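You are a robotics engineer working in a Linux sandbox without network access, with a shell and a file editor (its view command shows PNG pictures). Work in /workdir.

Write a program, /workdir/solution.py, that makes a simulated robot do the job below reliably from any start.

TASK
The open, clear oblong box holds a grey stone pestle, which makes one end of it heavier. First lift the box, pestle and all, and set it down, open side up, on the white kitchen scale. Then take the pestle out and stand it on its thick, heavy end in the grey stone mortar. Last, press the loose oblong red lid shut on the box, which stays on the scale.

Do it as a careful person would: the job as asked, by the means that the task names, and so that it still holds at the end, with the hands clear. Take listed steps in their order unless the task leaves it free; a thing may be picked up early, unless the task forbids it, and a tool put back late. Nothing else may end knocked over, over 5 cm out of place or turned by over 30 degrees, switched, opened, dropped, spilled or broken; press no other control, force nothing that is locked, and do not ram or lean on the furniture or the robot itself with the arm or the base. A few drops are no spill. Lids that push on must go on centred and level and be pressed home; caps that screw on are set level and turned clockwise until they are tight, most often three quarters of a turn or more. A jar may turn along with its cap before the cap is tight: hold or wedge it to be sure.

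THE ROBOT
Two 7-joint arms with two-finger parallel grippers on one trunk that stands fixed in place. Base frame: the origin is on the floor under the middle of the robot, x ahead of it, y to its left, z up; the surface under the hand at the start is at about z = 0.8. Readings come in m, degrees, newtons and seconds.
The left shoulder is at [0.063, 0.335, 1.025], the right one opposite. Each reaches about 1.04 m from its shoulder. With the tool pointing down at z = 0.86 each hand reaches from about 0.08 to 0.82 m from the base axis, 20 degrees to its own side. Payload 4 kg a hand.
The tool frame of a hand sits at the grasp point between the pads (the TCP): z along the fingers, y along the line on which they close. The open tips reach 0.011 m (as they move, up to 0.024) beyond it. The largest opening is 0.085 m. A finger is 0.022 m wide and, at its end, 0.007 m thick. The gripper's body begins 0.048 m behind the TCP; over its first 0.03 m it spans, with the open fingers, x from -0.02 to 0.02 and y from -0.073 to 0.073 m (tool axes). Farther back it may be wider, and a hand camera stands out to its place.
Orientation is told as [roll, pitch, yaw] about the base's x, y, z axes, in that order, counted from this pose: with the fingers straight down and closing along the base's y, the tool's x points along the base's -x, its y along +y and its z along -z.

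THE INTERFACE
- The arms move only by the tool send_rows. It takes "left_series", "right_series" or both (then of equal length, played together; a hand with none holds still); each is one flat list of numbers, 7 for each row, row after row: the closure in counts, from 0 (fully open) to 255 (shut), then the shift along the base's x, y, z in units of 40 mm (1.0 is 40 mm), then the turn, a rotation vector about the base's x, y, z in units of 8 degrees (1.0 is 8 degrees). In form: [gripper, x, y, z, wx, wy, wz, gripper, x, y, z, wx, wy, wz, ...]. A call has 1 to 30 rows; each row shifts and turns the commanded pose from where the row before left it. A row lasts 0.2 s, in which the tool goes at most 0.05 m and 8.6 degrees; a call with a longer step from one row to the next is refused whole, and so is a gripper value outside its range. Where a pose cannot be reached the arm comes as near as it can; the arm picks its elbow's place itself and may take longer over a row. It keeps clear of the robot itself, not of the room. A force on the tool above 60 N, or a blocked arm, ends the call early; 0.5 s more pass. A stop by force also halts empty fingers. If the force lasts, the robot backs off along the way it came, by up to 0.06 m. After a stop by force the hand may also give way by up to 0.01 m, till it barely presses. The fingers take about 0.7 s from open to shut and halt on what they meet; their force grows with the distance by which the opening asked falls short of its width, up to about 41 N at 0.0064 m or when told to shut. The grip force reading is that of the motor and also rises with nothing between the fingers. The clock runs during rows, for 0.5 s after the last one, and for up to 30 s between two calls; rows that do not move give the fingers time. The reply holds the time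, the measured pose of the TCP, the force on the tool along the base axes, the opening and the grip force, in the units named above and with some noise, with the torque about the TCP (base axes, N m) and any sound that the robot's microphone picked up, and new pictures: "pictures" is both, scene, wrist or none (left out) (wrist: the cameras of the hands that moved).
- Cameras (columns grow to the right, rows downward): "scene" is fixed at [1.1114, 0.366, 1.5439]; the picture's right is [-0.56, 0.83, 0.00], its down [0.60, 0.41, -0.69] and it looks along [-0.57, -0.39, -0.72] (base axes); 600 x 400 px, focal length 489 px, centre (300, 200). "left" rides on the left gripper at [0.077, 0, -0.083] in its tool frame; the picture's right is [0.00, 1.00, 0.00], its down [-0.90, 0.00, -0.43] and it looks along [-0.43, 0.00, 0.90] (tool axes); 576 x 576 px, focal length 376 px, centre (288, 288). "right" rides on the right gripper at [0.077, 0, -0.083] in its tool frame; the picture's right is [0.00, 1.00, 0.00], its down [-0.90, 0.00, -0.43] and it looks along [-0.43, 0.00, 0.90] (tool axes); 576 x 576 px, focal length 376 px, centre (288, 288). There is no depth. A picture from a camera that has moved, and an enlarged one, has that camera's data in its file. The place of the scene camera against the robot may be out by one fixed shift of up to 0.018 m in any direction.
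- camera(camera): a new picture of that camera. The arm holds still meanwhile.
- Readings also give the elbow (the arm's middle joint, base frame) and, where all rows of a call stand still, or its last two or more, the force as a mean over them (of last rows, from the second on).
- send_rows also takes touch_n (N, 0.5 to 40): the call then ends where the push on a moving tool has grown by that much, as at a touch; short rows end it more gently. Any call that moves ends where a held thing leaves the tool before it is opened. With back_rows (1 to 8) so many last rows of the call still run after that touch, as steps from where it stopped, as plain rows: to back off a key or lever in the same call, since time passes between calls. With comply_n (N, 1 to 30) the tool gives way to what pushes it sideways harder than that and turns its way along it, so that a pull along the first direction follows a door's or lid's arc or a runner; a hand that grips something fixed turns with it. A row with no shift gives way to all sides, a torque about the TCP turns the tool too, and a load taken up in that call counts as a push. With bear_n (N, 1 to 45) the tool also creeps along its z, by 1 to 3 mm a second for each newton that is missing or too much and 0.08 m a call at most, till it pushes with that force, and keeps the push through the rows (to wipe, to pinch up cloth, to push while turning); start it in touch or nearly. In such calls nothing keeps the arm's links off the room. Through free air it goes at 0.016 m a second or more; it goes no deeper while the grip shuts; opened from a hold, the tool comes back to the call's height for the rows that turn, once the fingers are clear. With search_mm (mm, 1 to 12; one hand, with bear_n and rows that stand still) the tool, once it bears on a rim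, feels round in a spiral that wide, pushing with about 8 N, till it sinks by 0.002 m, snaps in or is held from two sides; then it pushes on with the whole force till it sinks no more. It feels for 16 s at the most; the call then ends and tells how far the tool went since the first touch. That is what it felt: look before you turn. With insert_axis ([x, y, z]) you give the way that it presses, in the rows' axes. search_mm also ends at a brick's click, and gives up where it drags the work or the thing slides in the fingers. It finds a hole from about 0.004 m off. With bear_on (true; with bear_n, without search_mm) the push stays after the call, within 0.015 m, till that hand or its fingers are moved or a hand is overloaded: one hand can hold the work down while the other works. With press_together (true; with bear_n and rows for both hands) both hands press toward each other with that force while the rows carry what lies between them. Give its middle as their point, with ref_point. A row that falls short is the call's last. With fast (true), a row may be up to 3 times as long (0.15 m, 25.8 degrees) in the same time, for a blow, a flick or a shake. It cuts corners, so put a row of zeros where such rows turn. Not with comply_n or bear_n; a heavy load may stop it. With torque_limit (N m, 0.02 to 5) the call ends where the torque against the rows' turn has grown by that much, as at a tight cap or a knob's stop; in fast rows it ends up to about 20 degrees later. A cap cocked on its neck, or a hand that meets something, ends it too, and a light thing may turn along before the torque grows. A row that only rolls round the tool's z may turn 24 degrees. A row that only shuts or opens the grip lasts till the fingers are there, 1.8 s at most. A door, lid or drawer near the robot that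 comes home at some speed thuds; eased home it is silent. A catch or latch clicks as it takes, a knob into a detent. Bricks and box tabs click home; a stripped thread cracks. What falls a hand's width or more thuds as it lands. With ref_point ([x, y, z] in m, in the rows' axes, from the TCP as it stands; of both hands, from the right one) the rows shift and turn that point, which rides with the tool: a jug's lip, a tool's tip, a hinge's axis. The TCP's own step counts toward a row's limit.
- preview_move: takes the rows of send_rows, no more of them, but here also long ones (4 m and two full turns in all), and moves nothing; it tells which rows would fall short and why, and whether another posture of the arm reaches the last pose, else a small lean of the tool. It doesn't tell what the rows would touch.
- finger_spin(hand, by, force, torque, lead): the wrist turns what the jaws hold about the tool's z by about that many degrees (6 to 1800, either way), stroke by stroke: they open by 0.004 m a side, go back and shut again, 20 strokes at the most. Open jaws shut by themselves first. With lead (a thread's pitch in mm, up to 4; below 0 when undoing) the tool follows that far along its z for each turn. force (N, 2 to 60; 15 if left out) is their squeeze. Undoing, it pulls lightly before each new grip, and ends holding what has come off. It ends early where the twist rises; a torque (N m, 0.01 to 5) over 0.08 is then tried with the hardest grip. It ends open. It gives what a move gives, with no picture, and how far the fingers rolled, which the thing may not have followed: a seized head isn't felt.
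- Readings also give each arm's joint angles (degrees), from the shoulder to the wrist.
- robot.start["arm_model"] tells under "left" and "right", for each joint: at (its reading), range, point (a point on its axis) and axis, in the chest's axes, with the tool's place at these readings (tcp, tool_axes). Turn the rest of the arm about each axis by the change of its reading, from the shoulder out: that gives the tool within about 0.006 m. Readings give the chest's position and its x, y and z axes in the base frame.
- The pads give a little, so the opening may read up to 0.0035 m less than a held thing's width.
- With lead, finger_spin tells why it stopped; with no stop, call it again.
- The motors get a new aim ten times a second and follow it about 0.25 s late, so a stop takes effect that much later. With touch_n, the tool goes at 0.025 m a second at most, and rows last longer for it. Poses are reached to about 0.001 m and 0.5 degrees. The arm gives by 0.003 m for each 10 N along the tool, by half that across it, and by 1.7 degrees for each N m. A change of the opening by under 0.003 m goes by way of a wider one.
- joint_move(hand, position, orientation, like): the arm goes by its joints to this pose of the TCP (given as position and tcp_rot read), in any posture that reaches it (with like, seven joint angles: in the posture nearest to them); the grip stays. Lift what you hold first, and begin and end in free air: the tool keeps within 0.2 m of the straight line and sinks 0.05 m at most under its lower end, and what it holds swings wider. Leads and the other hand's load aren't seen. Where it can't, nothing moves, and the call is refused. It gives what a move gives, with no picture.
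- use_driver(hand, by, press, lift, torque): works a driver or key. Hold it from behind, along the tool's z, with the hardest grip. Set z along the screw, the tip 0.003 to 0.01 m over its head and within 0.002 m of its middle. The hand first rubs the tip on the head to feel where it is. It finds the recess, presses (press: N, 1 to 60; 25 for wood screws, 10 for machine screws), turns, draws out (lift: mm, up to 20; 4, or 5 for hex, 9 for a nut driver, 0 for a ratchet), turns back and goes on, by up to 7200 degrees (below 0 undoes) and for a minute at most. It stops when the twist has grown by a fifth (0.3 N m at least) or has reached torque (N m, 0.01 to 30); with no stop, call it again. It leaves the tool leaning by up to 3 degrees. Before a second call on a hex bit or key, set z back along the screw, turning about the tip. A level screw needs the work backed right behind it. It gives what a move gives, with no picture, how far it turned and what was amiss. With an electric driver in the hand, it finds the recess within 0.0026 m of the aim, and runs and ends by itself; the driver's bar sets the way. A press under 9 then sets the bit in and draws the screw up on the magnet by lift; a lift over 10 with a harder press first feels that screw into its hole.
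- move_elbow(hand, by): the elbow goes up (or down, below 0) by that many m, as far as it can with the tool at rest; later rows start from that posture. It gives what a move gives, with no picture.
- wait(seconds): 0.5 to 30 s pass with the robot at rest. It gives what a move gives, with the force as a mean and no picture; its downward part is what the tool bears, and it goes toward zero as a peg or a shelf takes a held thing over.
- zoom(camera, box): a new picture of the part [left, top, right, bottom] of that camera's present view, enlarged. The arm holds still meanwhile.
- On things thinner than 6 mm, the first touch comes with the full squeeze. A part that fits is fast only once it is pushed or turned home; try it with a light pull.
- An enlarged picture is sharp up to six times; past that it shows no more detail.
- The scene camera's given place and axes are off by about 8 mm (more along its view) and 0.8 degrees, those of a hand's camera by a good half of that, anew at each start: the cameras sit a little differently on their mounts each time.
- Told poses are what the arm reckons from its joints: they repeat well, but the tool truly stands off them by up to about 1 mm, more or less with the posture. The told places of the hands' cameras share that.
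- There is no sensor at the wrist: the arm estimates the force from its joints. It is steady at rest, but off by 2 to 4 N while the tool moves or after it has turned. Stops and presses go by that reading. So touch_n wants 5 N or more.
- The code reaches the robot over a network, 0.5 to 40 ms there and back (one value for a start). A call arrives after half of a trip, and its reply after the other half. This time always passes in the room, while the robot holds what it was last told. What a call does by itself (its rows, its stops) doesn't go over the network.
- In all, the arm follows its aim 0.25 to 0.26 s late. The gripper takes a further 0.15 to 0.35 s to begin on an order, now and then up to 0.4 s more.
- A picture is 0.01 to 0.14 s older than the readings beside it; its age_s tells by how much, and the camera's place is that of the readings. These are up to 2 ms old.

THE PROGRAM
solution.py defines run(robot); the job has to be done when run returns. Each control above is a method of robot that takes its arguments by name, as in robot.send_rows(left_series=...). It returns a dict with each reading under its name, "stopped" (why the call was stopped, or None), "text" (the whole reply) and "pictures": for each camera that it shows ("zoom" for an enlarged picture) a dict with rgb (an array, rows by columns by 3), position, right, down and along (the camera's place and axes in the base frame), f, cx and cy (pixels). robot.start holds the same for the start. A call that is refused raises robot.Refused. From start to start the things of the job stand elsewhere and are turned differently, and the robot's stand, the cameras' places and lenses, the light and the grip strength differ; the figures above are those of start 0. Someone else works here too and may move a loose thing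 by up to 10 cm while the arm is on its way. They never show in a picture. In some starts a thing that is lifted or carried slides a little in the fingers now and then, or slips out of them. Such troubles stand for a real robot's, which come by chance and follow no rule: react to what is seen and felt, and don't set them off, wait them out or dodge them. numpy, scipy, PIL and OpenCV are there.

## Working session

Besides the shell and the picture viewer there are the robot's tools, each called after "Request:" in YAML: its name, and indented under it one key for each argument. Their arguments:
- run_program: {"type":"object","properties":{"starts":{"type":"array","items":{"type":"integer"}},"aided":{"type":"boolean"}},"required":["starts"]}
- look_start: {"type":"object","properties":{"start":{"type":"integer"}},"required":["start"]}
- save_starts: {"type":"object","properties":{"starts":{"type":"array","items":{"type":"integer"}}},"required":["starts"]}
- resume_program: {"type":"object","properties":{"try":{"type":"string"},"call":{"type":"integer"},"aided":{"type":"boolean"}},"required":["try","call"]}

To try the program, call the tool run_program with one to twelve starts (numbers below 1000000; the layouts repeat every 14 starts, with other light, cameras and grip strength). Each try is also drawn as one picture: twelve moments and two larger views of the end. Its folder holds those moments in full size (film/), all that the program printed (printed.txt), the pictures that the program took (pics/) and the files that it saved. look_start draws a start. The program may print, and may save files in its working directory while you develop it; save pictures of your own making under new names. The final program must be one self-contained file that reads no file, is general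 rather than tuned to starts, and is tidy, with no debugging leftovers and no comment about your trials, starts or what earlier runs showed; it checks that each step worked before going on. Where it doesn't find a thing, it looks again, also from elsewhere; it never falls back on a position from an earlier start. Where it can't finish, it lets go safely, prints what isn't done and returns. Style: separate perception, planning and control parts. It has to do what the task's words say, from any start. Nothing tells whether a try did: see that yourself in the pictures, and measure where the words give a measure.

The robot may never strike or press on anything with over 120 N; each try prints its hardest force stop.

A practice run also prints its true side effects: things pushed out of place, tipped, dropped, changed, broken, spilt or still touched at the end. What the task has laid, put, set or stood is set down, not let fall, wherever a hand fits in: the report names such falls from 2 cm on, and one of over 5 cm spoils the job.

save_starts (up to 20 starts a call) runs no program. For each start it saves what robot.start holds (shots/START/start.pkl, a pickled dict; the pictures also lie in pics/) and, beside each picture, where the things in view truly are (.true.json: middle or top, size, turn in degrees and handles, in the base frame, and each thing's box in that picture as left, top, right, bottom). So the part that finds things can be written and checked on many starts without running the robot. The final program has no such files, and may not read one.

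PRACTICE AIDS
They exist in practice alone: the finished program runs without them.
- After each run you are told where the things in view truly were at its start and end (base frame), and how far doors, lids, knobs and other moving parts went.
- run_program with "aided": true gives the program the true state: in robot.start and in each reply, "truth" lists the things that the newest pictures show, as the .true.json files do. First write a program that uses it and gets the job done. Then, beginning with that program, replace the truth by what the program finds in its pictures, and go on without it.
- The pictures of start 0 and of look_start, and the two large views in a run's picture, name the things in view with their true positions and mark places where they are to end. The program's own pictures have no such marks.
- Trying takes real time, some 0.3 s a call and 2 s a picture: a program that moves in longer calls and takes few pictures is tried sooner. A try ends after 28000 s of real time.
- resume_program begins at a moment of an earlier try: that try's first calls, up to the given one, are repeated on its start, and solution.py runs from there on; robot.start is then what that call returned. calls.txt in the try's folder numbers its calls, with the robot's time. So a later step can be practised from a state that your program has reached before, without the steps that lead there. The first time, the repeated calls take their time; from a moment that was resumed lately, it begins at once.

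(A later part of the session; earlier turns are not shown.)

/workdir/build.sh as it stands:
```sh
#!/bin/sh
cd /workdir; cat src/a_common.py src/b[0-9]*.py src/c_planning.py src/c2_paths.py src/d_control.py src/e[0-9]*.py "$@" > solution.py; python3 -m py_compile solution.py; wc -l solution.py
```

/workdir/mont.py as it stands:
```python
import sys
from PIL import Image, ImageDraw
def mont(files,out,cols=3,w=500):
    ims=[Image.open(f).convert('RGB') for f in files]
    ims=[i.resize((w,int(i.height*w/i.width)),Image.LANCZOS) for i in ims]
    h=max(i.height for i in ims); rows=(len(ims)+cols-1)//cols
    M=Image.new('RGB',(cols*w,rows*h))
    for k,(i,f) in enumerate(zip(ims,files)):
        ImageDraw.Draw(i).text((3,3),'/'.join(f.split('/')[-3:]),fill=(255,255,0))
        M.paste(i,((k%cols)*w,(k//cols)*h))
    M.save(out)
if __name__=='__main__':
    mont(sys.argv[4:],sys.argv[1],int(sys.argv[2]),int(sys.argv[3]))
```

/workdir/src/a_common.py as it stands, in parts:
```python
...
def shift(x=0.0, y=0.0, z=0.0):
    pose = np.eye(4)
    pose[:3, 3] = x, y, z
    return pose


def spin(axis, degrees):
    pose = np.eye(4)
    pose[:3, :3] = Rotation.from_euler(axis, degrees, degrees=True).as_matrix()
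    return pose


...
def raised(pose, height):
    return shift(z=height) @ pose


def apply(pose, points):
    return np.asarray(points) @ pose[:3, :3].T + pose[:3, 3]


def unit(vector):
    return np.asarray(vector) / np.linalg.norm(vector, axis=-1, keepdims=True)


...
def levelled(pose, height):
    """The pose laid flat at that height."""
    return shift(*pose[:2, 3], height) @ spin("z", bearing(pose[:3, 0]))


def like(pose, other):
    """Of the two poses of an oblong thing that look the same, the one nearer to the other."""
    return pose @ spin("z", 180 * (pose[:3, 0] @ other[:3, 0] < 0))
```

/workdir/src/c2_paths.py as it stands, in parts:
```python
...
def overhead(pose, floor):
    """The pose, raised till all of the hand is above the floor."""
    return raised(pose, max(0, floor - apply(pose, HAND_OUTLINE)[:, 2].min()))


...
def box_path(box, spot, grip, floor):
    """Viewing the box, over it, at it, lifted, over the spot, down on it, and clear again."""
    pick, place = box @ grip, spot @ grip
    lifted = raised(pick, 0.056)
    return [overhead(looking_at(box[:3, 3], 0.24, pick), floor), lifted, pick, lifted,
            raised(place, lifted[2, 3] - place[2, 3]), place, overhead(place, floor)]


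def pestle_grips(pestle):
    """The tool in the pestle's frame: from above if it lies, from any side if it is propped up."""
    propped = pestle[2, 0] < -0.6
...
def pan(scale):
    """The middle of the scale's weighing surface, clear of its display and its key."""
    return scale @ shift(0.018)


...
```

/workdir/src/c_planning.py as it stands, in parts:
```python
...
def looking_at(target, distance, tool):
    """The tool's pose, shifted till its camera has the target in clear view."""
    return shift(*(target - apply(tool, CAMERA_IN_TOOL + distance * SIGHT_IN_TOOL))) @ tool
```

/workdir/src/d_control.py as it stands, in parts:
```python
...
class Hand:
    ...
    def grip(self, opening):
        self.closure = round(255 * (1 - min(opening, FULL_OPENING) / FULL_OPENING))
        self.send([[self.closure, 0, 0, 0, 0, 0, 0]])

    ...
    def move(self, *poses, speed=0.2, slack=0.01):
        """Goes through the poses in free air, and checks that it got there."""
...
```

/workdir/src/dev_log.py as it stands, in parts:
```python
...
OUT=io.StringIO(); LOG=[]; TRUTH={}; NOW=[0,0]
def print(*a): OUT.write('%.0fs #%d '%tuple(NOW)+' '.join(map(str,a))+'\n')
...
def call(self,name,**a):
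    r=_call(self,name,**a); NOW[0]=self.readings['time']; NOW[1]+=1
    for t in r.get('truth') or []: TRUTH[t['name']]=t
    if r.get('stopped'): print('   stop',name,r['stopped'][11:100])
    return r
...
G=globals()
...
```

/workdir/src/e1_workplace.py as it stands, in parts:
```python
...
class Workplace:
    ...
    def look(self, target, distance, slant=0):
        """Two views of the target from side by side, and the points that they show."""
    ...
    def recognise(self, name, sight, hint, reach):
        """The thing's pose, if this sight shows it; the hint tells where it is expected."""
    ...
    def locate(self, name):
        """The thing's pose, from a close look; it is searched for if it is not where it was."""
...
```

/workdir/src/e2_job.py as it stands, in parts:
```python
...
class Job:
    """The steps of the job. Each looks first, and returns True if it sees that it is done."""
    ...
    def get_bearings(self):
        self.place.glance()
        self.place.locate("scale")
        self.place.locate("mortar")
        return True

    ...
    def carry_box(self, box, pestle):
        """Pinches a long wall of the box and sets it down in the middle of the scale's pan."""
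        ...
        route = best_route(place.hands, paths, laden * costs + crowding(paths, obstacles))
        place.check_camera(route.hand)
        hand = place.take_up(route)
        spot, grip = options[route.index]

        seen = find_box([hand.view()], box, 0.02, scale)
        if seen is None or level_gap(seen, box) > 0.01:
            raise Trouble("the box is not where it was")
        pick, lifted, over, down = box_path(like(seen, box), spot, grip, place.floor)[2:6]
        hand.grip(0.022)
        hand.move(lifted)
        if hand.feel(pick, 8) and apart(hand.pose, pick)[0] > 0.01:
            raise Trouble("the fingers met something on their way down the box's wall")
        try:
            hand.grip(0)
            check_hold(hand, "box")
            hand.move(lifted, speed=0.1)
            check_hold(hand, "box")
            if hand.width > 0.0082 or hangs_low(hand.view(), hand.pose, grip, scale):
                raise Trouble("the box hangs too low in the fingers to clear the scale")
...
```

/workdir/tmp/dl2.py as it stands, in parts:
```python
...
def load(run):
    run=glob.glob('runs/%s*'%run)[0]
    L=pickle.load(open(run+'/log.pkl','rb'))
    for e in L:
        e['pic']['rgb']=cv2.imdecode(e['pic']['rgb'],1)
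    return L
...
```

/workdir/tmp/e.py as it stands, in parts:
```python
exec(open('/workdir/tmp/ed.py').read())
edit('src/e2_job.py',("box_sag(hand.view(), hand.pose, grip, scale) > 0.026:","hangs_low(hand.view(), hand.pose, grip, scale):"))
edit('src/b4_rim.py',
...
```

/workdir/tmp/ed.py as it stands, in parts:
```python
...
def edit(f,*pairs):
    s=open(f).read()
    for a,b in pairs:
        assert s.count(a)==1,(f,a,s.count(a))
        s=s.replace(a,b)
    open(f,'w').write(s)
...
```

```bash
cd /workdir && cat > tmp/i1.py <<'EOF'
import glob, pickle, numpy as np, os, re
for d in sorted(glob.glob('runs/*')):
    f=d+'/log.pkl'
    if not os.path.exists(f): continue
    try: L=pickle.load(open(f,'rb'))
    except Exception as e: print(d,'bad'); continue
    last={}; ev=[]
    for e in L:
        T=e.get('truth') if isinstance(e,dict) else None
        if not T: continue
        if isinstance(T,list): T={t['name']:t for t in T}
        for n,t in T.items():
            if n in('leaf shred',) or 'centre' not in t: continue
            c=np.array(t['centre'])
            if n in last and np.linalg.norm(c-last[n])>0.008:
                if abs(c[2]-last[n][2])<0.003:
                    ev.append('%s@%s %.0f'%(n,e.get('n',e.get('tag')),1e3*np.linalg.norm(c-last[n])))
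            last[n]=c
    print(os.path.basename(d),len(L),'; '.join(ev)[:230])
EOF
python3 tmp/i1.py
```

```text
021_start0 25 pestle@carry2 40
022_start0 25 pestle@carry2 40
025_start0 32 pestle@carry2 41
025_start7 36 bean paste lump@pestle 37; bean paste lump@pestle2 37; bean paste lump@box_pre 37; bean paste lump@carry 37; pestle@carry2 40
026_start100 16 
026_start101 41 pestle@carry2 40; starch tub lid@stood 11; starch tub@stood 11
026_start102 26 bean paste lump@pestle 38; food box@box_over 250; pestle@box_over 246
026_start103 16 bean paste lump@pestle 38
026_start104 16 bean paste lump@mortar 38; bean paste lump@mortar2 38; untied leaf parcel@box_lifted 43
026_start106 41 bean paste lump@mortar 38; bean paste lump@pestle2 38; bean paste lump@box_pre 38; untied leaf parcel@box_last 43; food box@box_over 248; pestle@box_over 243; pestle@carry 419; pestle@carry2 40; bean paste lump@lid_pre 38
026_start109 37 bean paste lump@pestle 38; bean paste lump@box_pre 38; untied leaf parcel@box_last 43; food box@box_over 244; pestle@box_over 242; bean paste lump@carry 38; pestle@carry2 39; bean paste lump@carry2 38; bean paste lump@pestle_down 
026_start111 37 food box@box_over 245; pestle@box_over 242; bean paste lump@carry 38; pestle@carry2 39; bean paste lump@pestle_down 38
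026_start99 37 bean paste lump@mortar 38; bean paste lump@mortar2 38; bean paste lump@carry 38; pestle@carry2 38; bean paste lump@stood 38; bean paste lump@lid_pre 38
028_start200 72 bean paste lump@86 38; food box@97 14; pestle@97 16; bean paste lump@97 38; bean paste lump@100 38; bean paste lump@110 38; bean paste lump@157 38; bean paste lump@189 38; untied leaf parcel@189 44; dough piece@215 20
029_start200 161 bean paste lump@86 38; bean paste lump@100 38; bean paste lump@136 38
030_start201 81 bean paste lump@59 37; bean paste lump@90 37; bean paste lump@119 37; lid@160 13; bean paste lump@160 37
030_start202 67 bean paste lump@65 38; bean paste lump@71 38; bean paste lump@79 38; bean paste lump@94 38; untied leaf parcel@94 43; bean paste lump@138 38; untied leaf parcel@156 43; bean paste lump@197 38; bean paste lump@201 38; food box@230 
030_start203 56 bean paste lump@14 38; bean paste lump@32 38; bean paste lump@50 38; bean paste lump@62 38; bean paste lump@75 38; bean paste lump@81 38; untied leaf parcel@109 43; untied leaf parcel@131 43; untied leaf parcel@157 43
030_start204 27 bean paste lump@32 38; bean paste lump@56 38
031_start204 43 bean paste lump@32 38; bean paste lump@56 38
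031_start205 58 bean paste lump@59 38; food box@83 52; pestle@83 53; bean paste lump@83 38; bean paste lump@86 38; bean paste lump@95 38; bean paste lump@114 38; bean paste lump@117 38; bean paste lump@135 38; bean paste lump@171 38; bean paste l
031_start206 55 untied leaf parcel@83 43; untied leaf parcel@140 43; food box@201 9
031_start207 45 bean paste lump@49 38; bean paste lump@52 38; bean paste lump@74 38; bean paste lump@80 38; untied leaf parcel@116 43
039_start208 62 bean paste lump@83 38; untied leaf parcel@83 43; food box@95 89; pestle@95 88; untied leaf parcel@95 43; bean paste lump@125 38; untied leaf parcel@181 43; untied leaf parcel@201 43; bean paste lump@244 38; bean paste lump@264 38
039_start209 43 bean paste lump@49 38; bean paste lump@52 38; bean paste lump@74 38; untied leaf parcel@74 43; bean paste lump@80 38; untied leaf parcel@113 43; bean paste lump@146 38; food box@160 8; bean paste lump@180 38
039_start210 48 bean paste lump@46 37; bean paste lump@59 37; bean paste lump@71 37; food box@83 52; pestle@83 51; untied leaf parcel@83 43
039_start211 58 bean paste lump@178 38
039_start212 51 bean paste lump@46 38; bean paste lump@84 38; untied leaf parcel@84 43; bean paste lump@90 38; bean paste lump@123 38; bean paste lump@190 38; untied leaf parcel@190 43; food box@218 9
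039_start213 57 bean paste lump@32 38; bean paste lump@35 38; bean paste lump@44 38; bean paste lump@56 38; bean paste lump@126 38
040_start214 45 bean paste lump@65 38
040_start215 43 bean paste lump@120 37; bean paste lump@181 37
040_start216 47 bean paste lump@83 38; bean paste lump@103 38; bean paste lump@106 38; bean paste lump@131 38; untied leaf parcel@158 43; bean paste lump@165 38
040_start217 41 bean paste lump@14 38; bean paste lump@32 38; bean paste lump@50 38; bean paste lump@82 38; bean paste lump@119 38; bean paste lump@136 38
056_start311 48 untied leaf parcel@120 43; untied leaf parcel@126 43; untied leaf parcel@136 43; untied leaf parcel@142 43; untied leaf parcel@152 43; untied leaf parcel@158 43; untied leaf parcel@168 43; untied leaf parcel@174 43; untied leaf pa
056_start314 42 
056_start316 38 bean paste lump@56 38; bean paste lump@70 38; bean paste lump@76 38; bean paste lump@86 38; untied leaf parcel@86 43; bean paste lump@92 38; untied leaf parcel@92 43; bean paste lump@102 38; untied leaf parcel@102 43; bean paste l
056_start319 38 bean paste lump@37 38; bean paste lump@55 38; untied leaf parcel@75 43; dough piece@78 21; untied leaf parcel@85 43; dough piece@85 21; untied leaf parcel@91 43; dough piece@94 21; untied leaf parcel@101 43; dough piece@101 21; un
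057_start104 47 bean paste lump@83 38; bean paste lump@98 38; bean paste lump@101 38; bean paste lump@126 38; untied leaf parcel@153 43; food box@178 8; bean paste lump@202 38
057_start300 47 bean paste lump@32 38; bean paste lump@56 38; bean paste lump@147 38
057_start309 43 bean paste lump@59 38
057_start315 52 bean paste lump@32 38; bean paste lump@38 38; bean paste lump@41 38; bean paste lump@50 38; bean paste lump@139 38; lid@169 16
```

```bash
cd /workdir && sed -i "s/if n in('leaf shred',) or/if n not in ('food box','lid','mortar','kitchen scale') or/" tmp/i1.py && python3 tmp/i1.py | grep -E "box|lid|mortar|scale"; for r in 031_start205 039_start208 039_start210; do echo "== $r"; grep -vE "route|calibrate" runs/$r/out.txt | cut -c1-170 | sed -n 1,32p; done
```

```text
026_start102 26 food box@box_over 250
026_start106 41 food box@box_over 248
026_start109 37 food box@box_over 244
026_start111 37 food box@box_over 245
028_start200 72 food box@97 14
030_start201 81 lid@160 13
030_start202 67 food box@230 11
031_start205 58 food box@83 52; food box@261 9; lid@261 9
031_start206 55 food box@201 9
039_start208 62 food box@95 89
039_start209 43 food box@160 8
039_start210 48 food box@83 52
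039_start212 51 food box@218 9
057_start104 47 food box@178 8
057_start315 52 lid@169 16
== 031_start205
28s #22 see scale [ 0.543  -0.0068  0.8175] yaw -44.7 tilt 0.0  err [-1.2  0.5 -0.5] 0.3 true tilt None  (0.2s)
37s #28 see mortar [ 0.9151 -0.0471  0.8895] yaw 0.0 tilt 0.0  err [ 0.1  0.9 -0.5] 0.0 true tilt 0 far (0.1s)
45s #34 see mortar [ 0.9147 -0.048   0.8895] yaw 0.0 tilt 0.0  err [-0.3  0.  -0.5] 0.0 true tilt 0  (0.1s)
54s #40 see box [0.6804 0.1877 0.8602] yaw 41.0 tilt 0.0  err [-1.6 -2.3 -0.3] -0.0 true tilt 0 far (6.8s)
68s #46 see box [0.6805 0.1895 0.8602] yaw 40.8 tilt 0.0  err [-1.5 -0.5 -0.3] -0.2 true tilt 0  (2.5s)
68s #46 see pestle [0.6805 0.1885 0.8425] yaw -129.8 tilt 18.4  err [-1.5  0.5 -0.5] 0.2 true tilt 18  (1.7s)
79s #52 see scale [ 0.5434 -0.0075  0.8175] yaw -44.7 tilt 0.0  err [-0.9 -0.2 -0.5] 0.3 true tilt None  (0.1s)
118s #71 recheck box [0.6811 0.1911 0.8602] yaw 40.8 tilt 0.0  err [-0.9  1.1 -0.3] -0.2 true tilt 0
125s #74   feel 8 False [-0.2 -0.2 -0. ] F [-1.6  2.1  0.7]
126s #75   shut 0.0068
129s #77    stop send_rows row 3 (left hand): the force on the tool changed by as much as was asked; the commanded p
129s #77   feel 9 True [ 0.1  0.7 57.5] F [-0.4 -0.2 -1. ]
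130s #78 box_onto_scale: the box has tilted in the fingers
138s #86 see box [0.6411 0.2242 0.8596] yaw 38.9 tilt 0.0  err [-0.9  0.2 -0.9] -0.1 true tilt 0  (2.4s)
138s #86 see pestle [0.6419 0.2224 0.8421] yaw -133.7 tilt 18.8  err [-0.1 -0.6 -0.9] -1.7 true tilt 25  (1.7s)
149s #92 see scale [ 0.5432 -0.0063  0.8169] yaw -44.9 tilt 0.0  err [-1.1  1.  -1.1] 0.1 true tilt None  (0.1s)
155s #95 recheck box [0.6408 0.2245 0.8596] yaw 38.8 tilt 0.0  err [-1.2  0.5 -0.9] -0.2 true tilt 0
162s #98   feel 8 False [ 0.2  0.3 -0.5] F [-0.8  1.   1.6]
164s #99   shut 0.0068
170s #102    stop send_rows row 11 (left hand): the force on the tool changed by as much as was asked; the commanded 
170s #102   feel 14 True [ 1.6 -0.4 12.2] F [ 2.7 -1.7 -0.4]
172s #103 STEP box_onto_scale False
183s #111 see box [ 0.5534 -0.0183  0.8776] yaw 75.9 tilt 0.0  err [-1.6  0.7 -0.9] -0.1 true tilt 0  (3.6s)
183s #111 see pestle [ 0.5551 -0.0194  0.8598] yaw -96.1 tilt 18.8  err [ 0.1  0.6 -1.2] -1.1 true tilt 24  (1.9s)
183s #111 STEP box_onto_scale True
196s #117 see mortar [ 0.9146 -0.0471  0.8889] yaw 0.0 tilt 0.0  err [-0.4  0.9 -1.1] 0.0 true tilt 0  (0.1s)
204s #123 see pestle [ 0.5551 -0.0192  0.8599] yaw -95.9 tilt 18.7  err [ 0.1  0.8 -1.1] -0.9 true tilt 24  (1.8s)
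215s #127   feel 8 False [-0.3  0.8  0.8] F [0.5 1.7 1.8]
216s #128   shut 0.0276
220s #130 pestle_into_mortar: the pestle is not firmly in the fingers (opening 0.0000 m)
230s #138 see mortar [ 0.9145 -0.0481  0.8889] yaw 0.0 tilt 0.0  err [-0.5 -0.1 -1.1] 0.0 true tilt 0  (0.2s)
238s #144 see pestle [ 0.5539 -0.0193  0.86  ] yaw -97.2 tilt 18.9  err [ 0.9  1.7 -0. ] -2.2 true tilt 71  (1.9s)
== 039_start208
28s #22 see scale [0.5093 0.0302 0.8172] yaw -45.0 tilt 0.0  err [ 0.1  1.5 -0.8] 0.0 true tilt None  (0.1s)
35s #28 see mortar NONE far (0.1s)
45s #34 see mortar NONE far (0.1s)
52s #40 see mortar [ 0.9109 -0.0844  0.8892] yaw 0.0 tilt 0.0  err [ 0.9  1.6 -0.8] 0.0 true tilt 0 far (0.1s)
60s #46 see mortar [ 0.9111 -0.0844  0.8892] yaw 0.0 tilt 0.0  err [ 1.1  1.6 -0.8] 0.0 true tilt 0  (0.1s)
69s #52 see box [0.6458 0.226  0.8599] yaw 40.9 tilt 0.0  err [-1.2  1.  -0.6] -0.1 true tilt 0 far (8.3s)
87s #58 see box [0.6465 0.2264 0.8599] yaw 40.7 tilt 0.0  err [-0.5  1.4 -0.6] -0.3 true tilt 0  (2.8s)
87s #58 see pestle [0.6467 0.2254 0.8411] yaw -129.9 tilt 20.2  err [ 0.7  1.4 -1.9] 0.1 true tilt 18  (1.4s)
99s #64 see scale [0.5093 0.0296 0.8172] yaw -45.0 tilt 0.0  err [ 0.   0.9 -0.8] 0.0 true tilt None  (0.1s)
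141s #83 recheck box [0.6474 0.2253 0.8599] yaw 40.9 tilt 0.0  err [ 0.4  0.3 -0.6] -0.1 true tilt 0
148s #86   feel 8 False [-0.2  0.1 -0.1] F [ 1.9 -0.9  0.5]
150s #87   shut 0.0068
154s #89    stop send_rows row 11 (left hand): the held thing left the tool; the commanded pose is now the measured 
155s #90 box_onto_scale: the left hand was stopped in row 11 (left hand): the held thing left the tool; the commanded pose is now the measured one
164s #98 see box [0.5975 0.1528 0.8599] yaw 95.5 tilt 0.0  err [ 1.5  0.8 -0.6] 0.5 true tilt 0  (2.8s)
173s #104 see box [0.5966 0.1529 0.8599] yaw 95.6 tilt 0.0  err [ 0.6  0.9 -0.6] 0.6 true tilt 0  (4.5s)
185s #110 see pestle [0.5987 0.152  0.8413] yaw -75.5 tilt 20.1  err [ 1.7  1.  -1.7] 0.5 true tilt 18  (1.6s)
193s #116 see pestle [0.5978 0.1526 0.8412] yaw -75.3 tilt 20.2  err [ 0.8  1.6 -1.8] 0.7 true tilt 18  (1.4s)
201s #122 see scale [0.5101 0.0286 0.8178] yaw -44.6 tilt 0.0  err [ 0.8  0.9 -0.2] 0.4 true tilt None  (0.1s)
209s #125 recheck box [0.5969 0.1513 0.8599] yaw 95.4 tilt 0.0  err [ 0.9 -0.7 -0.6] 0.4 true tilt 0
216s #128   feel 8 False [-0.4  0.4 -0.3] F [1.4 0.6 1.4]
218s #129   shut 0.0068
224s #132   lag follow left [-0. -1.  6.] [ 1. -1.  0.] at [ 0.5016 -0.0207  0.8695] q [44.  42.9  9.  75.5 -5.5 61.8  9.7] want 
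224s #132   feel 14 False [-0.3 -1.   6.1] F [-2.4 -2.4  8.2]
226s #133 STEP box_onto_scale False
234s #141 see box [0.5221 0.0163 0.8785] yaw 136.4 tilt 0.0  err [ 0.1  1.3 -0. ] 0.4 true tilt 0  (4.0s)
234s #141 see pestle [0.524  0.0162 0.8588] yaw -34.5 tilt 20.0  err [ 1.   1.2 -2.2] -0.5 true tilt 18  (1.9s)
234s #141 STEP box_onto_scale True
247s #147 see mortar [ 0.912  -0.0857  0.8898] yaw 0.0 tilt 0.0  err [ 2.   0.3 -0.2] 0.0 true tilt 0  (0.1s)
255s #153 see pestle [0.5238 0.0163 0.8587] yaw -34.3 tilt 20.0  err [ 0.8  1.3 -2.3] -0.3 true tilt 18  (1.6s)
270s #158   feel 8 False [0.1 0.1 1.6] F [-1.4  0.4  4.4]
272s #159   shut 0.0281
== 039_start210
30s #22 see scale [0.5096 0.0302 0.8174] yaw -45.0 tilt 0.0  err [ 0.3  1.5 -0.6] -0.0 true tilt None  (0.1s)
39s #28 see mortar [ 0.9655 -0.0679  0.8894] yaw 0.0 tilt 0.0  err [ 0.5  1.1 -0.6] 0.0 true tilt None far (0.1s)
47s #34 see mortar [ 0.9657 -0.0677  0.8894] yaw 0.0 tilt 0.0  err [ 0.7  1.3 -0.6] 0.0 true tilt 0  (0.1s)
56s #40 see box [0.6471 0.2253 0.8601] yaw 40.5 tilt 0.0  err [ 0.1  0.3 -0.4] -0.5 true tilt 0 far (7.4s)
71s #46 see box [0.6469 0.2264 0.8601] yaw 40.6 tilt 0.0  err [-0.1  1.4 -0.4] -0.4 true tilt 0  (2.5s)
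71s #46 see pestle [0.6472 0.2255 0.8411] yaw -130.1 tilt 20.1  err [ 1.2  1.5 -1.9] -0.1 true tilt 18  (1.5s)
82s #52 see scale [0.5094 0.03   0.8174] yaw -45.1 tilt 0.0  err [ 0.2  1.2 -0.6] -0.1 true tilt None  (0.1s)
121s #71 recheck box [0.6472 0.2265 0.8601] yaw 40.8 tilt 0.0  err [ 0.2  1.5 -0.4] -0.2 true tilt 0
128s #74   feel 8 False [-0.1  0.1 -0.8] F [-1.1  1.5  2.8]
130s #75   shut 0.007
132s #77    stop send_rows row 3 (left hand): the force on the tool changed by as much as was asked; the commanded p
132s #77   feel 9 True [-0.3 -0.  58.2] F [-0.3 -0.7 -1.1]
133s #78 box_onto_scale: the box has tilted in the fingers
146s #86 see box [0.6062 0.2564 0.8601] yaw 39.1 tilt 0.0  err [ 1.2  1.4 -0.4] 0.1 true tilt 0  (3.6s)
146s #86 see pestle [0.6067 0.2558 0.8407] yaw -132.1 tilt 20.2  err [ 1.7  1.8 -2.3] -0.1 true tilt 18  (1.8s)
159s #92 see scale [0.51   0.0304 0.8175] yaw -44.8 tilt 0.0  err [ 0.7  1.7 -0.5] 0.2 true tilt None  (0.1s)
166s #95 recheck box [0.6056 0.2567 0.8601] yaw 39.1 tilt 0.0  err [ 0.6  1.7 -0.4] 0.1 true tilt 0
174s #98   feel 8 False [ 0.2 -0.4 -0.2] F [0.5 1.5 1.9]
175s #99   shut 0.007
183s #102    stop send_rows row 11 (left hand): the force on the tool changed by as much as was asked; the commanded 
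183s #102   feel 14 True [ 1.2  0.3 12.7] F [ 0.4 -0.4 -0.2]
184s #103 STEP box_onto_scale False
193s #111 see box [0.525  0.0217 0.8782] yaw 106.2 tilt 0.0  err [ 1.   1.7 -0.3] 0.2 true tilt 0  (4.0s)
193s #111 see pestle [0.524  0.0219 0.8587] yaw 115.3 tilt 20.1  err [ 1.   0.9 -2.3] 0.3 true tilt 18  (1.6s)
193s #111 STEP box_onto_scale True
206s #117 see mortar [ 0.9663 -0.0677  0.8895] yaw 0.0 tilt 0.0  err [ 1.3  1.3 -0.5] 0.0 true tilt 0  (0.2s)
214s #123 see pestle [0.5241 0.0221 0.8584] yaw 115.3 tilt 20.0  err [ 1.1  1.1 -2.6] 0.3 true tilt 18  (1.8s)
231s #128   feel 8 False [ 0.6 -0.6  2.2] F [-0.1 -1.8  4.3]
232s #129   shut 0.0281
250s #134    stop send_rows row 30 (right hand): the force on the tool changed by as much as was asked; the commanded
250s #134   feel 9 True [ 0.8  0.1 17.6] F [-1.4  1.6 -0.1]
254s #137 STEP pestle_into_mortar False
```

```bash
cd /workdir && ls shots | tr '\n' ' '; ls shots/0 shots/0/pics; cat > tmp/i2.py <<'EOF'
import glob, pickle, numpy as np, os, re, json
def true0(s):
    T={}
    for f in glob.glob(f'shots/{s%14}/**/*.true.json',recursive=True):
        J=json.load(open(f)); J=J if isinstance(J,list) else J.get('things') or J.get('truth')
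        for t in J: T[t['name']]=t
    return T
for d in sorted(glob.glob('runs/*')):
    f=d+'/log.pkl'
    if not os.path.exists(f): continue
    s=int(d.split('start')[1]); T0=true0(s)
    L=pickle.load(open(f,'rb')); out=[]
    Ts=[e['truth'] if isinstance(e['truth'],dict) else {t['name']:t for t in e['truth']} for e in L if isinstance(e,dict) and e.get('truth')]
    if not Ts: continue
    for n in ('food box','lid','mortar','kitchen scale'):
        seq=[np.array(T[n]['centre']) for T in Ts if n in T and 'centre' in T[n]]
        if n in T0 and seq and 'centre' in T0[n]:
            k=min(8,len(seq)-1) if n in('food box','lid') else -1
            out.append('%s %.0f'%(n,1e3*np.linalg.norm(seq[k]-T0[n]['centre'])))
    print(os.path.basename(d),out)
EOF
python3 tmp/i2.py
```

```text
0 1 10 11 12 13 14 15 16 17 18 19 2 3 4 5 6 7 8 9 shots/0:
pics
start.pkl

shots/0/pics:
000_left.json
000_left.png
000_left.true.json
000_right.json
000_right.png
000_right.true.json
000_scene.json
000_scene.png
000_scene.true.json
021_start0 ['food box 0', 'lid 0', 'kitchen scale 0']
022_start0 ['food box 0', 'lid 0', 'kitchen scale 0']
025_start0 ['food box 0', 'lid 0', 'kitchen scale 0']
025_start7 ['food box 0', 'kitchen scale 0']
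026_start100 ['food box 0', 'kitchen scale 0']
026_start101 ['food box 1', 'kitchen scale 0']
026_start102 ['food box 0', 'kitchen scale 0']
026_start103 ['food box 0', 'kitchen scale 0']
026_start104 ['food box 0', 'kitchen scale 0']
026_start106 ['food box 1', 'kitchen scale 0']
026_start109 ['food box 0', 'lid 0', 'kitchen scale 0']
026_start111 ['food box 0', 'lid 0']
026_start99 ['food box 0', 'lid 0', 'kitchen scale 0']
028_start200 ['food box 0', 'kitchen scale 0']
029_start200 ['food box 0', 'kitchen scale 0']
030_start201 ['food box 0', 'kitchen scale 0']
030_start202 ['food box 0', 'kitchen scale 1']
030_start203 ['food box 0', 'kitchen scale 0']
030_start204 ['food box 1', 'kitchen scale 0']
031_start204 ['food box 1', 'kitchen scale 1']
031_start205 ['food box 0', 'kitchen scale 1']
031_start206 ['food box 0', 'lid 0', 'kitchen scale 0']
031_start207 ['food box 0', 'lid 0', 'kitchen scale 0']
039_start208 ['food box 0', 'lid 0', 'kitchen scale 0']
039_start209 ['food box 0', 'lid 0']
039_start210 ['food box 0', 'lid 0', 'kitchen scale 0']
039_start211 ['food box 0', 'lid 0', 'kitchen scale 1']
039_start212 ['food box 0', 'kitchen scale 0']
039_start213 ['food box 1', 'kitchen scale 1']
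040_start214 ['food box 1', 'kitchen scale 0']
040_start215 ['food box 0', 'kitchen scale 0']
040_start216 ['food box 0', 'kitchen scale 1']
040_start217 ['food box 0', 'kitchen scale 0']
056_start311 ['food box 0', 'kitchen scale 0']
056_start314 ['food box 0', 'kitchen scale 0']
056_start316 ['food box 0', 'kitchen scale 0']
056_start319 ['food box 0', 'lid 0', 'kitchen scale 0']
057_start104 ['food box 0', 'kitchen scale 1']
057_start300 ['food box 0', 'kitchen scale 1']
057_start309 ['food box 0', 'lid 0', 'kitchen scale 1']
057_start315 ['food box 0', 'kitchen scale 0']
```

```bash
cd /workdir && python3 mont.py tmp/scenes.png 3 600 $(for s in 321 322 323 324 325 326; do echo runs/059_start$s/pics/000_scene.png; done)
```

```text
(no output)
```

View /workdir/tmp/scenes.png

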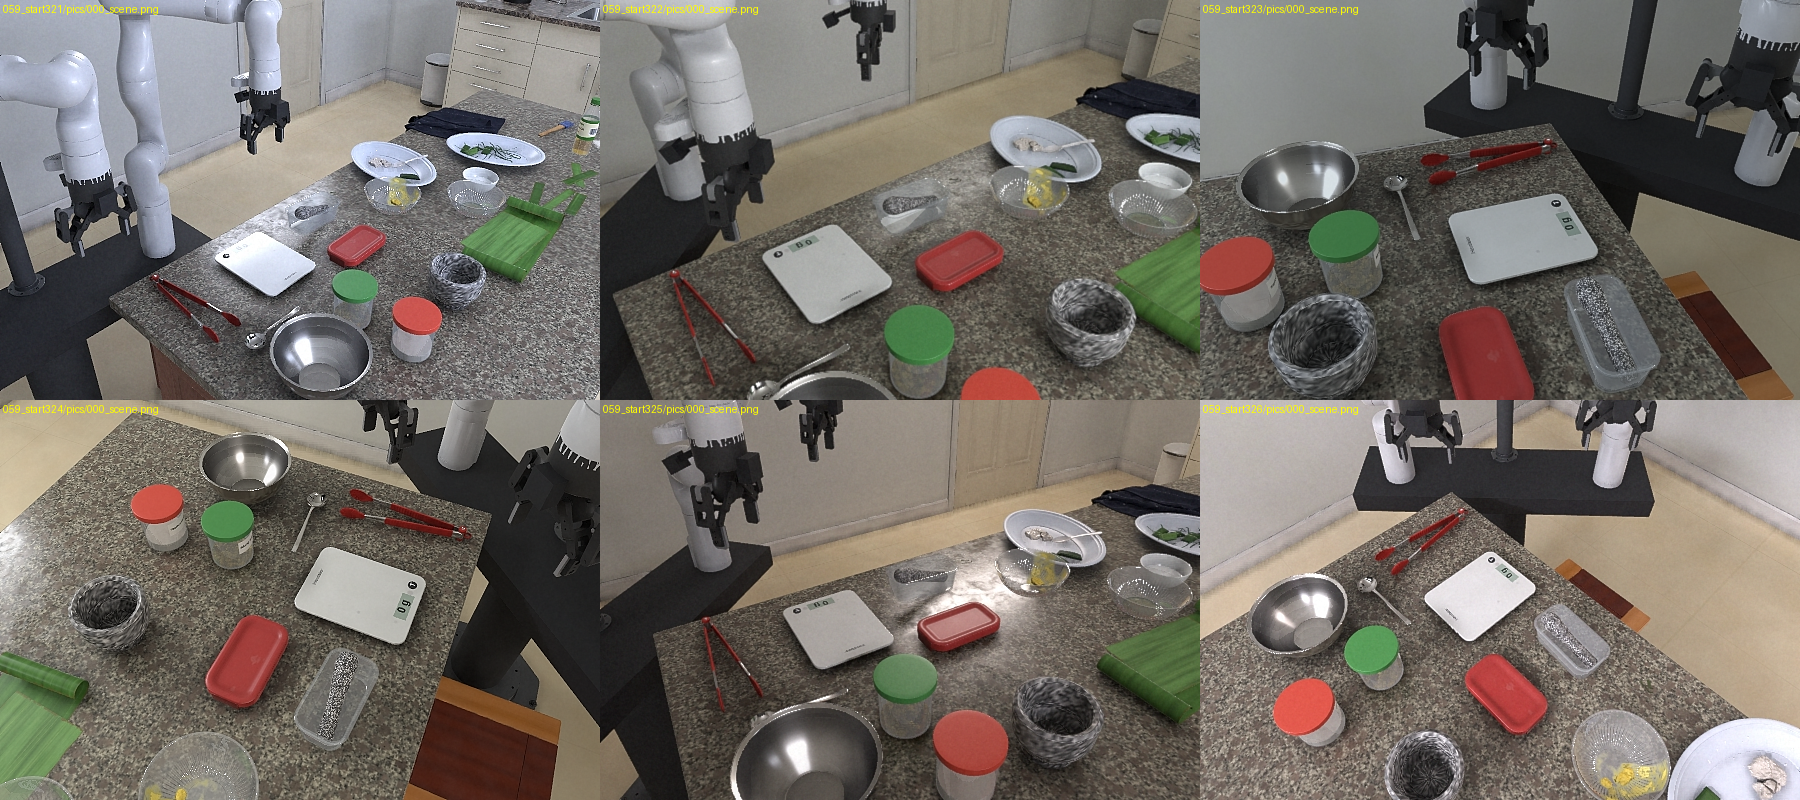

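```bash
cd /workdir && cat tmp/ed.py && python3 - <<'EOF'
import sys; sys.path.insert(0,'tmp')
from ed import edit
edit('src/c2_paths.py',
('''    """Viewing the box, over it, at it, lifted, over the spot, down on it, and clear again."""
    pick, place = box @ grip, spot @ grip
    lifted = raised(pick, 0.056)
    return [overhead(looking_at(box[:3, 3], 0.24, pick), floor), lifted, pick, lifted,
            raised(place, lifted[2, 3] - place[2, 3]), place, overhead(place, floor)]
''','''    """Viewing the box, over it, at it, lifted, over the spot, down on it, and clear again.

    A box that stands on the scale already is barely lifted.
    """
    pick, place = box @ grip, spot @ grip
    over = raised(place, 0.014 if abs(box[2, 3] - spot[2, 3]) < 0.004 else 0.038)
    return [overhead(looking_at(box[:3, 3], 0.24, pick), floor), raised(pick, 0.056), pick,
            raised(pick, over[2, 3] - pick[2, 3]), over, place, overhead(place, floor)]
'''))
edit('src/e2_job.py',
('''        pick, lifted, over, down = box_path(like(seen, box), spot, grip, place.floor)[2:6]
        hand.grip(0.022)
        hand.move(lifted)
''','''        above, pick, lifted, over, down = box_path(like(seen, box), spot, grip, place.floor)[1:6]
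        hand.grip(0.022)
        hand.move(above)
'''))
EOF
cat > src/dev_t.py <<'EOF'

FAKE = {}
_box_path = box_path
def box_path(box, spot, grip, floor):
    return _box_path(box, shift(*FAKE.get("spot", (0, 0))) @ spot, grip, floor)

def run(robot):
    for t in robot.start.get('truth') or []: TRUTH[t['name']] = t
    try:
        job = Job(robot); place = job.place
        job.get_bearings()
        scale = job.things["scale"]
        rng = np.random.default_rng(int(abs(robot.start["left_position"][0]) * 1e4))
        box = place.locate("box"); job.things["pestle"] = box; pestle = place.locate("pestle")
        away = unit((box[:3, 3] - pan(scale)[:3, 3]) * [1, 1, 0])
        for far in (0.15, 0.13, 0.11, 0.17):
            FAKE["spot"] = tuple(far * apply(spin("z", rng.uniform(-15, 15)), away)[:2])
            try:
                job.carry_box(box, pestle)
            except Trouble as t:
                print("trouble", t)
            FAKE.clear()
            place.link.call("camera", camera="scene")
            b = TRUTH["food box"]; print("TRUE", far, b["centre"], b["yaw"], b["tilt"])
            hint = shift(*b["centre"]) @ spin("z", b["yaw"]) @ shift(z=0.03)
            for slant in (0, 15):
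                place.sight = None
                sight = place.look(hint[:3, 3] + rng.uniform(-0.03, 0.03, 3) * [1, 1, 0], 0.31, slant)
                for e in LOG[-2:]: e.update(tag="lean", scale=scale)
                seen = place.recognise("box", sight, hint, 0.11)
            box = levelled(hint, hint[2, 3])
            job.things["box"] = job.things["pestle"] = box
            pestle = place.locate("pestle")
            _find = G["find_box"]
            G["find_box"] = lambda v, h, r, s, box=box, f=globals().setdefault("_FB", _find): (f(v, h, r, s), box)[1] if r < 0.05 else f(v, h, r, s)
    except Exception:
        traceback.print_exc(file=OUT); builtins.print('CRASH')
    pickle.dump(LOG, open('log.pkl', 'wb')); open('out.txt', 'w').write(OUT.getvalue())
EOF
./build.sh src/dev_log.py src/dev_t.py
```

```text
import os; os.chdir('/workdir')
def edit(f,*pairs):
    s=open(f).read()
    for a,b in pairs:
        assert s.count(a)==1,(f,a,s.count(a))
        s=s.replace(a,b)
    open(f,'w').write(s)
def cut(f,a,b,new):
    s=open(f).read(); i=s.index(a); j=s.index(b,i) if b else len(s); open(f,'w').write(s[:i]+new+s[j:])
1730 solution.py
```

Request:
run_program:
  starts: [214,216,207,313]
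  aided: true

```text
start 214: the program ran to its end; ended at 316 s after 190 calls; force stops 0; side effects: none; picture: runs/067_start214/film.png
truly, at the start (base frame, m): food box middle [0.717, 0.154, 0.83], turned -139.0 degrees; kitchen scale pan top [0.593, -0.055, 0.818], turned -135.0 degrees; pestle middle [0.717, 0.153, 0.843], turned -130.0 degrees; mortar top [0.994, -0.109, 0.824], turned 133.0 degrees; tongs middle [0.417, -0.184, 0.815], turned -43.0 degrees; kitchen scale tare button middle [0.48, -0.021, 0.819], slid to -0.0 (shut 0.0, open 0.002); kitchen scale middle [0.58, -0.042, 0.809], turned -135.0 degrees; soup spoon middle [0.605, -0.265, 0.809], turned -131.0 degrees; bean tub lid middle [0.781, -0.237, 0.897], turned -135.0 degrees; bean tub middle [0.781, -0.237, 0.85], turned -135.0 degrees; steel mixing bowl middle [0.693, -0.41, 0.845], turned -135.0 degrees
truly, at the end (base frame, m): food box middle [0.639, 0.072, 0.839], turned -45.0 degrees; kitchen scale pan top [0.593, -0.055, 0.818], turned -135.0 degrees; pestle middle [0.643, 0.074, 0.851], turned -31.0 degrees; mortar top [0.994, -0.109, 0.824], turned 133.0 degrees; kitchen scale tare button middle [0.48, -0.021, 0.819], slid to -0.0 (shut 0.0, open 0.002); kitchen scale middle [0.58, -0.042, 0.809], turned -135.0 degrees; lid middle [0.827, 0.021, 0.818], turned -135.0 degrees; tongs middle [0.417, -0.184, 0.815], turned -43.0 degrees; leaf shred middle [0.8, 0.31, 0.801]; leaf shred middle [0.795, 0.319, 0.801]; bean tub lid middle [0.781, -0.237, 0.897], turned -135.0 degrees
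truly, parts that move: kitchen scale tare button slides from 0 (shut) to 2 (open) mm: -0 at the start, -0 to -0 on the way, -0 at the end

start 216: the program ran to its end; ended at 337 s after 203 calls; force stops 0; side effects: none; picture: runs/067_start216/film.png
truly, at the start (base frame, m): food box middle [0.682, 0.19, 0.83], turned -139.0 degrees; kitchen scale pan top [0.557, -0.02, 0.818], turned -135.0 degrees; pestle middle [0.682, 0.188, 0.843], turned -130.0 degrees; mortar top [0.912, -0.14, 0.824], turned 31.0 degrees; kitchen scale tare button middle [0.445, 0.015, 0.819], slid to -0.0 (shut 0.0, open 0.002); tongs middle [0.382, -0.149, 0.815], turned -43.0 degrees; kitchen scale middle [0.544, -0.007, 0.809], turned -135.0 degrees; soup spoon middle [0.569, -0.23, 0.809], turned -131.0 degrees
truly, at the end (base frame, m): food box middle [0.621, 0.075, 0.841], turned -41.0 degrees; kitchen scale pan top [0.557, -0.02, 0.818], turned -135.0 degrees; pestle middle [0.626, 0.078, 0.853], turned -26.0 degrees; mortar top [0.912, -0.14, 0.824], turned 31.0 degrees; kitchen scale tare button middle [0.444, 0.015, 0.819], slid to -0.0 (shut 0.0, open 0.002); kitchen scale middle [0.544, -0.007, 0.809], turned -135.0 degrees; tongs middle [0.382, -0.149, 0.815], turned -43.0 degrees; lid middle [0.799, 0.057, 0.818], turned -135.0 degrees; bean tub lid middle [0.746, -0.201, 0.897], turned -135.0 degrees; soup spoon middle [0.569, -0.23, 0.809], turned -131.0 degrees; bean tub middle [0.746, -0.201, 0.85], turned -135.0 degrees
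truly, parts that move: kitchen scale tare button slides from 0 (shut) to 2 (open) mm: -0 at the start, -0 to -0 on the way, -0 at the end

start 207: the program ran to its end; ended at 319 s after 188 calls; force stops 0; side effects: none; picture: runs/067_start207/film.png
truly, at the start (base frame, m): food box middle [0.398, 0.616, 0.83], turned -94.0 degrees; kitchen scale pan top [0.458, 0.38, 0.818], turned -90.0 degrees; pestle middle [0.399, 0.615, 0.843], turned -85.0 degrees; tongs middle [0.426, 0.165, 0.815], turned 2.0 degrees; kitchen scale middle [0.44, 0.38, 0.809], turned -90.0 degrees; lid middle [0.57, 0.6, 0.818], turned -90.0 degrees; kitchen scale tare button middle [0.354, 0.325, 0.819], slid to -0.0 (shut 0.0, open 0.002); bean tub lid middle [0.72, 0.385, 0.897], turned -90.0 degrees; bean tub middle [0.72, 0.385, 0.85], turned -90.0 degrees; soup spoon middle [0.615, 0.24, 0.809], turned -86.0 degrees; glass paste bowl middle [0.521, 0.834, 0.832], turned -90.0 degrees
truly, at the end (base frame, m): food box middle [0.391, 0.533, 0.839], turned 91.0 degrees; kitchen scale pan top [0.458, 0.38, 0.818], turned -90.0 degrees; pestle middle [0.39, 0.536, 0.852], turned 101.0 degrees; kitchen scale middle [0.44, 0.38, 0.809], turned -90.0 degrees; kitchen scale tare button middle [0.354, 0.325, 0.819], slid to -0.0 (shut 0.0, open 0.002); lid middle [0.57, 0.6, 0.818], turned -90.0 degrees; leaf shred middle [0.347, 0.785, 0.801]; leaf shred middle [0.337, 0.787, 0.801]; bean tub lid middle [0.72, 0.385, 0.897], turned -90.0 degrees; tongs middle [0.426, 0.165, 0.815], turned 2.0 degrees
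truly, parts that move: kitchen scale tare button slides from 0 (shut) to 2 (open) mm: -0 at the start, -0 to -0 on the way, -0 at the end

start 313: the program ran to its end; ended at 322 s after 196 calls; force stops 0; side effects: none; picture: runs/067_start313/film.png
truly, at the start (base frame, m): food box middle [0.647, 0.225, 0.83], turned -139.0 degrees; kitchen scale pan top [0.522, 0.016, 0.818], turned -135.0 degrees; pestle middle [0.646, 0.224, 0.843], turned -130.0 degrees; mortar top [0.906, 0.042, 0.824], turned 125.0 degrees; tongs middle [0.347, -0.114, 0.815], turned -43.0 degrees; soup spoon middle [0.534, -0.194, 0.809], turned -131.0 degrees; kitchen scale middle [0.509, 0.028, 0.809], turned -135.0 degrees; kitchen scale tare button middle [0.409, 0.05, 0.819], slid to -0.0 (shut 0.0, open 0.002); bean tub lid middle [0.711, -0.166, 0.897], turned -135.0 degrees; bean tub middle [0.711, -0.166, 0.85], turned -135.0 degrees; steel mixing bowl middle [0.622, -0.339, 0.845], turned -135.0 degrees; leaf shred middle [0.724, 0.389, 0.801]; leaf shred middle [0.73, 0.381, 0.801]; lid middle [0.757, 0.092, 0.818], turned -135.0 degrees; starch tub lid middle [0.827, -0.262, 0.897], turned -135.0 degrees
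truly, at the end (base frame, m): food box middle [0.56, 0.142, 0.843], turned -100.0 degrees; kitchen scale pan top [0.522, 0.016, 0.818], turned -135.0 degrees; pestle middle [0.563, 0.143, 0.855], turned -88.0 degrees; mortar top [0.906, 0.042, 0.824], turned 125.0 degrees; kitchen scale middle [0.509, 0.028, 0.809], turned -135.0 degrees; kitchen scale tare button middle [0.409, 0.05, 0.819], slid to -0.0 (shut 0.0, open 0.002); lid middle [0.757, 0.092, 0.818], turned -135.0 degrees; tongs middle [0.347, -0.114, 0.815], turned -43.0 degrees; leaf shred middle [0.73, 0.381, 0.801]; bean tub lid middle [0.711, -0.166, 0.897], turned -135.0 degrees; leaf shred middle [0.724, 0.389, 0.801]
truly, parts that move: kitchen scale tare button slides from 0 (shut) to 2 (open) mm: -0 at the start, -0 to -0 on the way, -0 at the end
```

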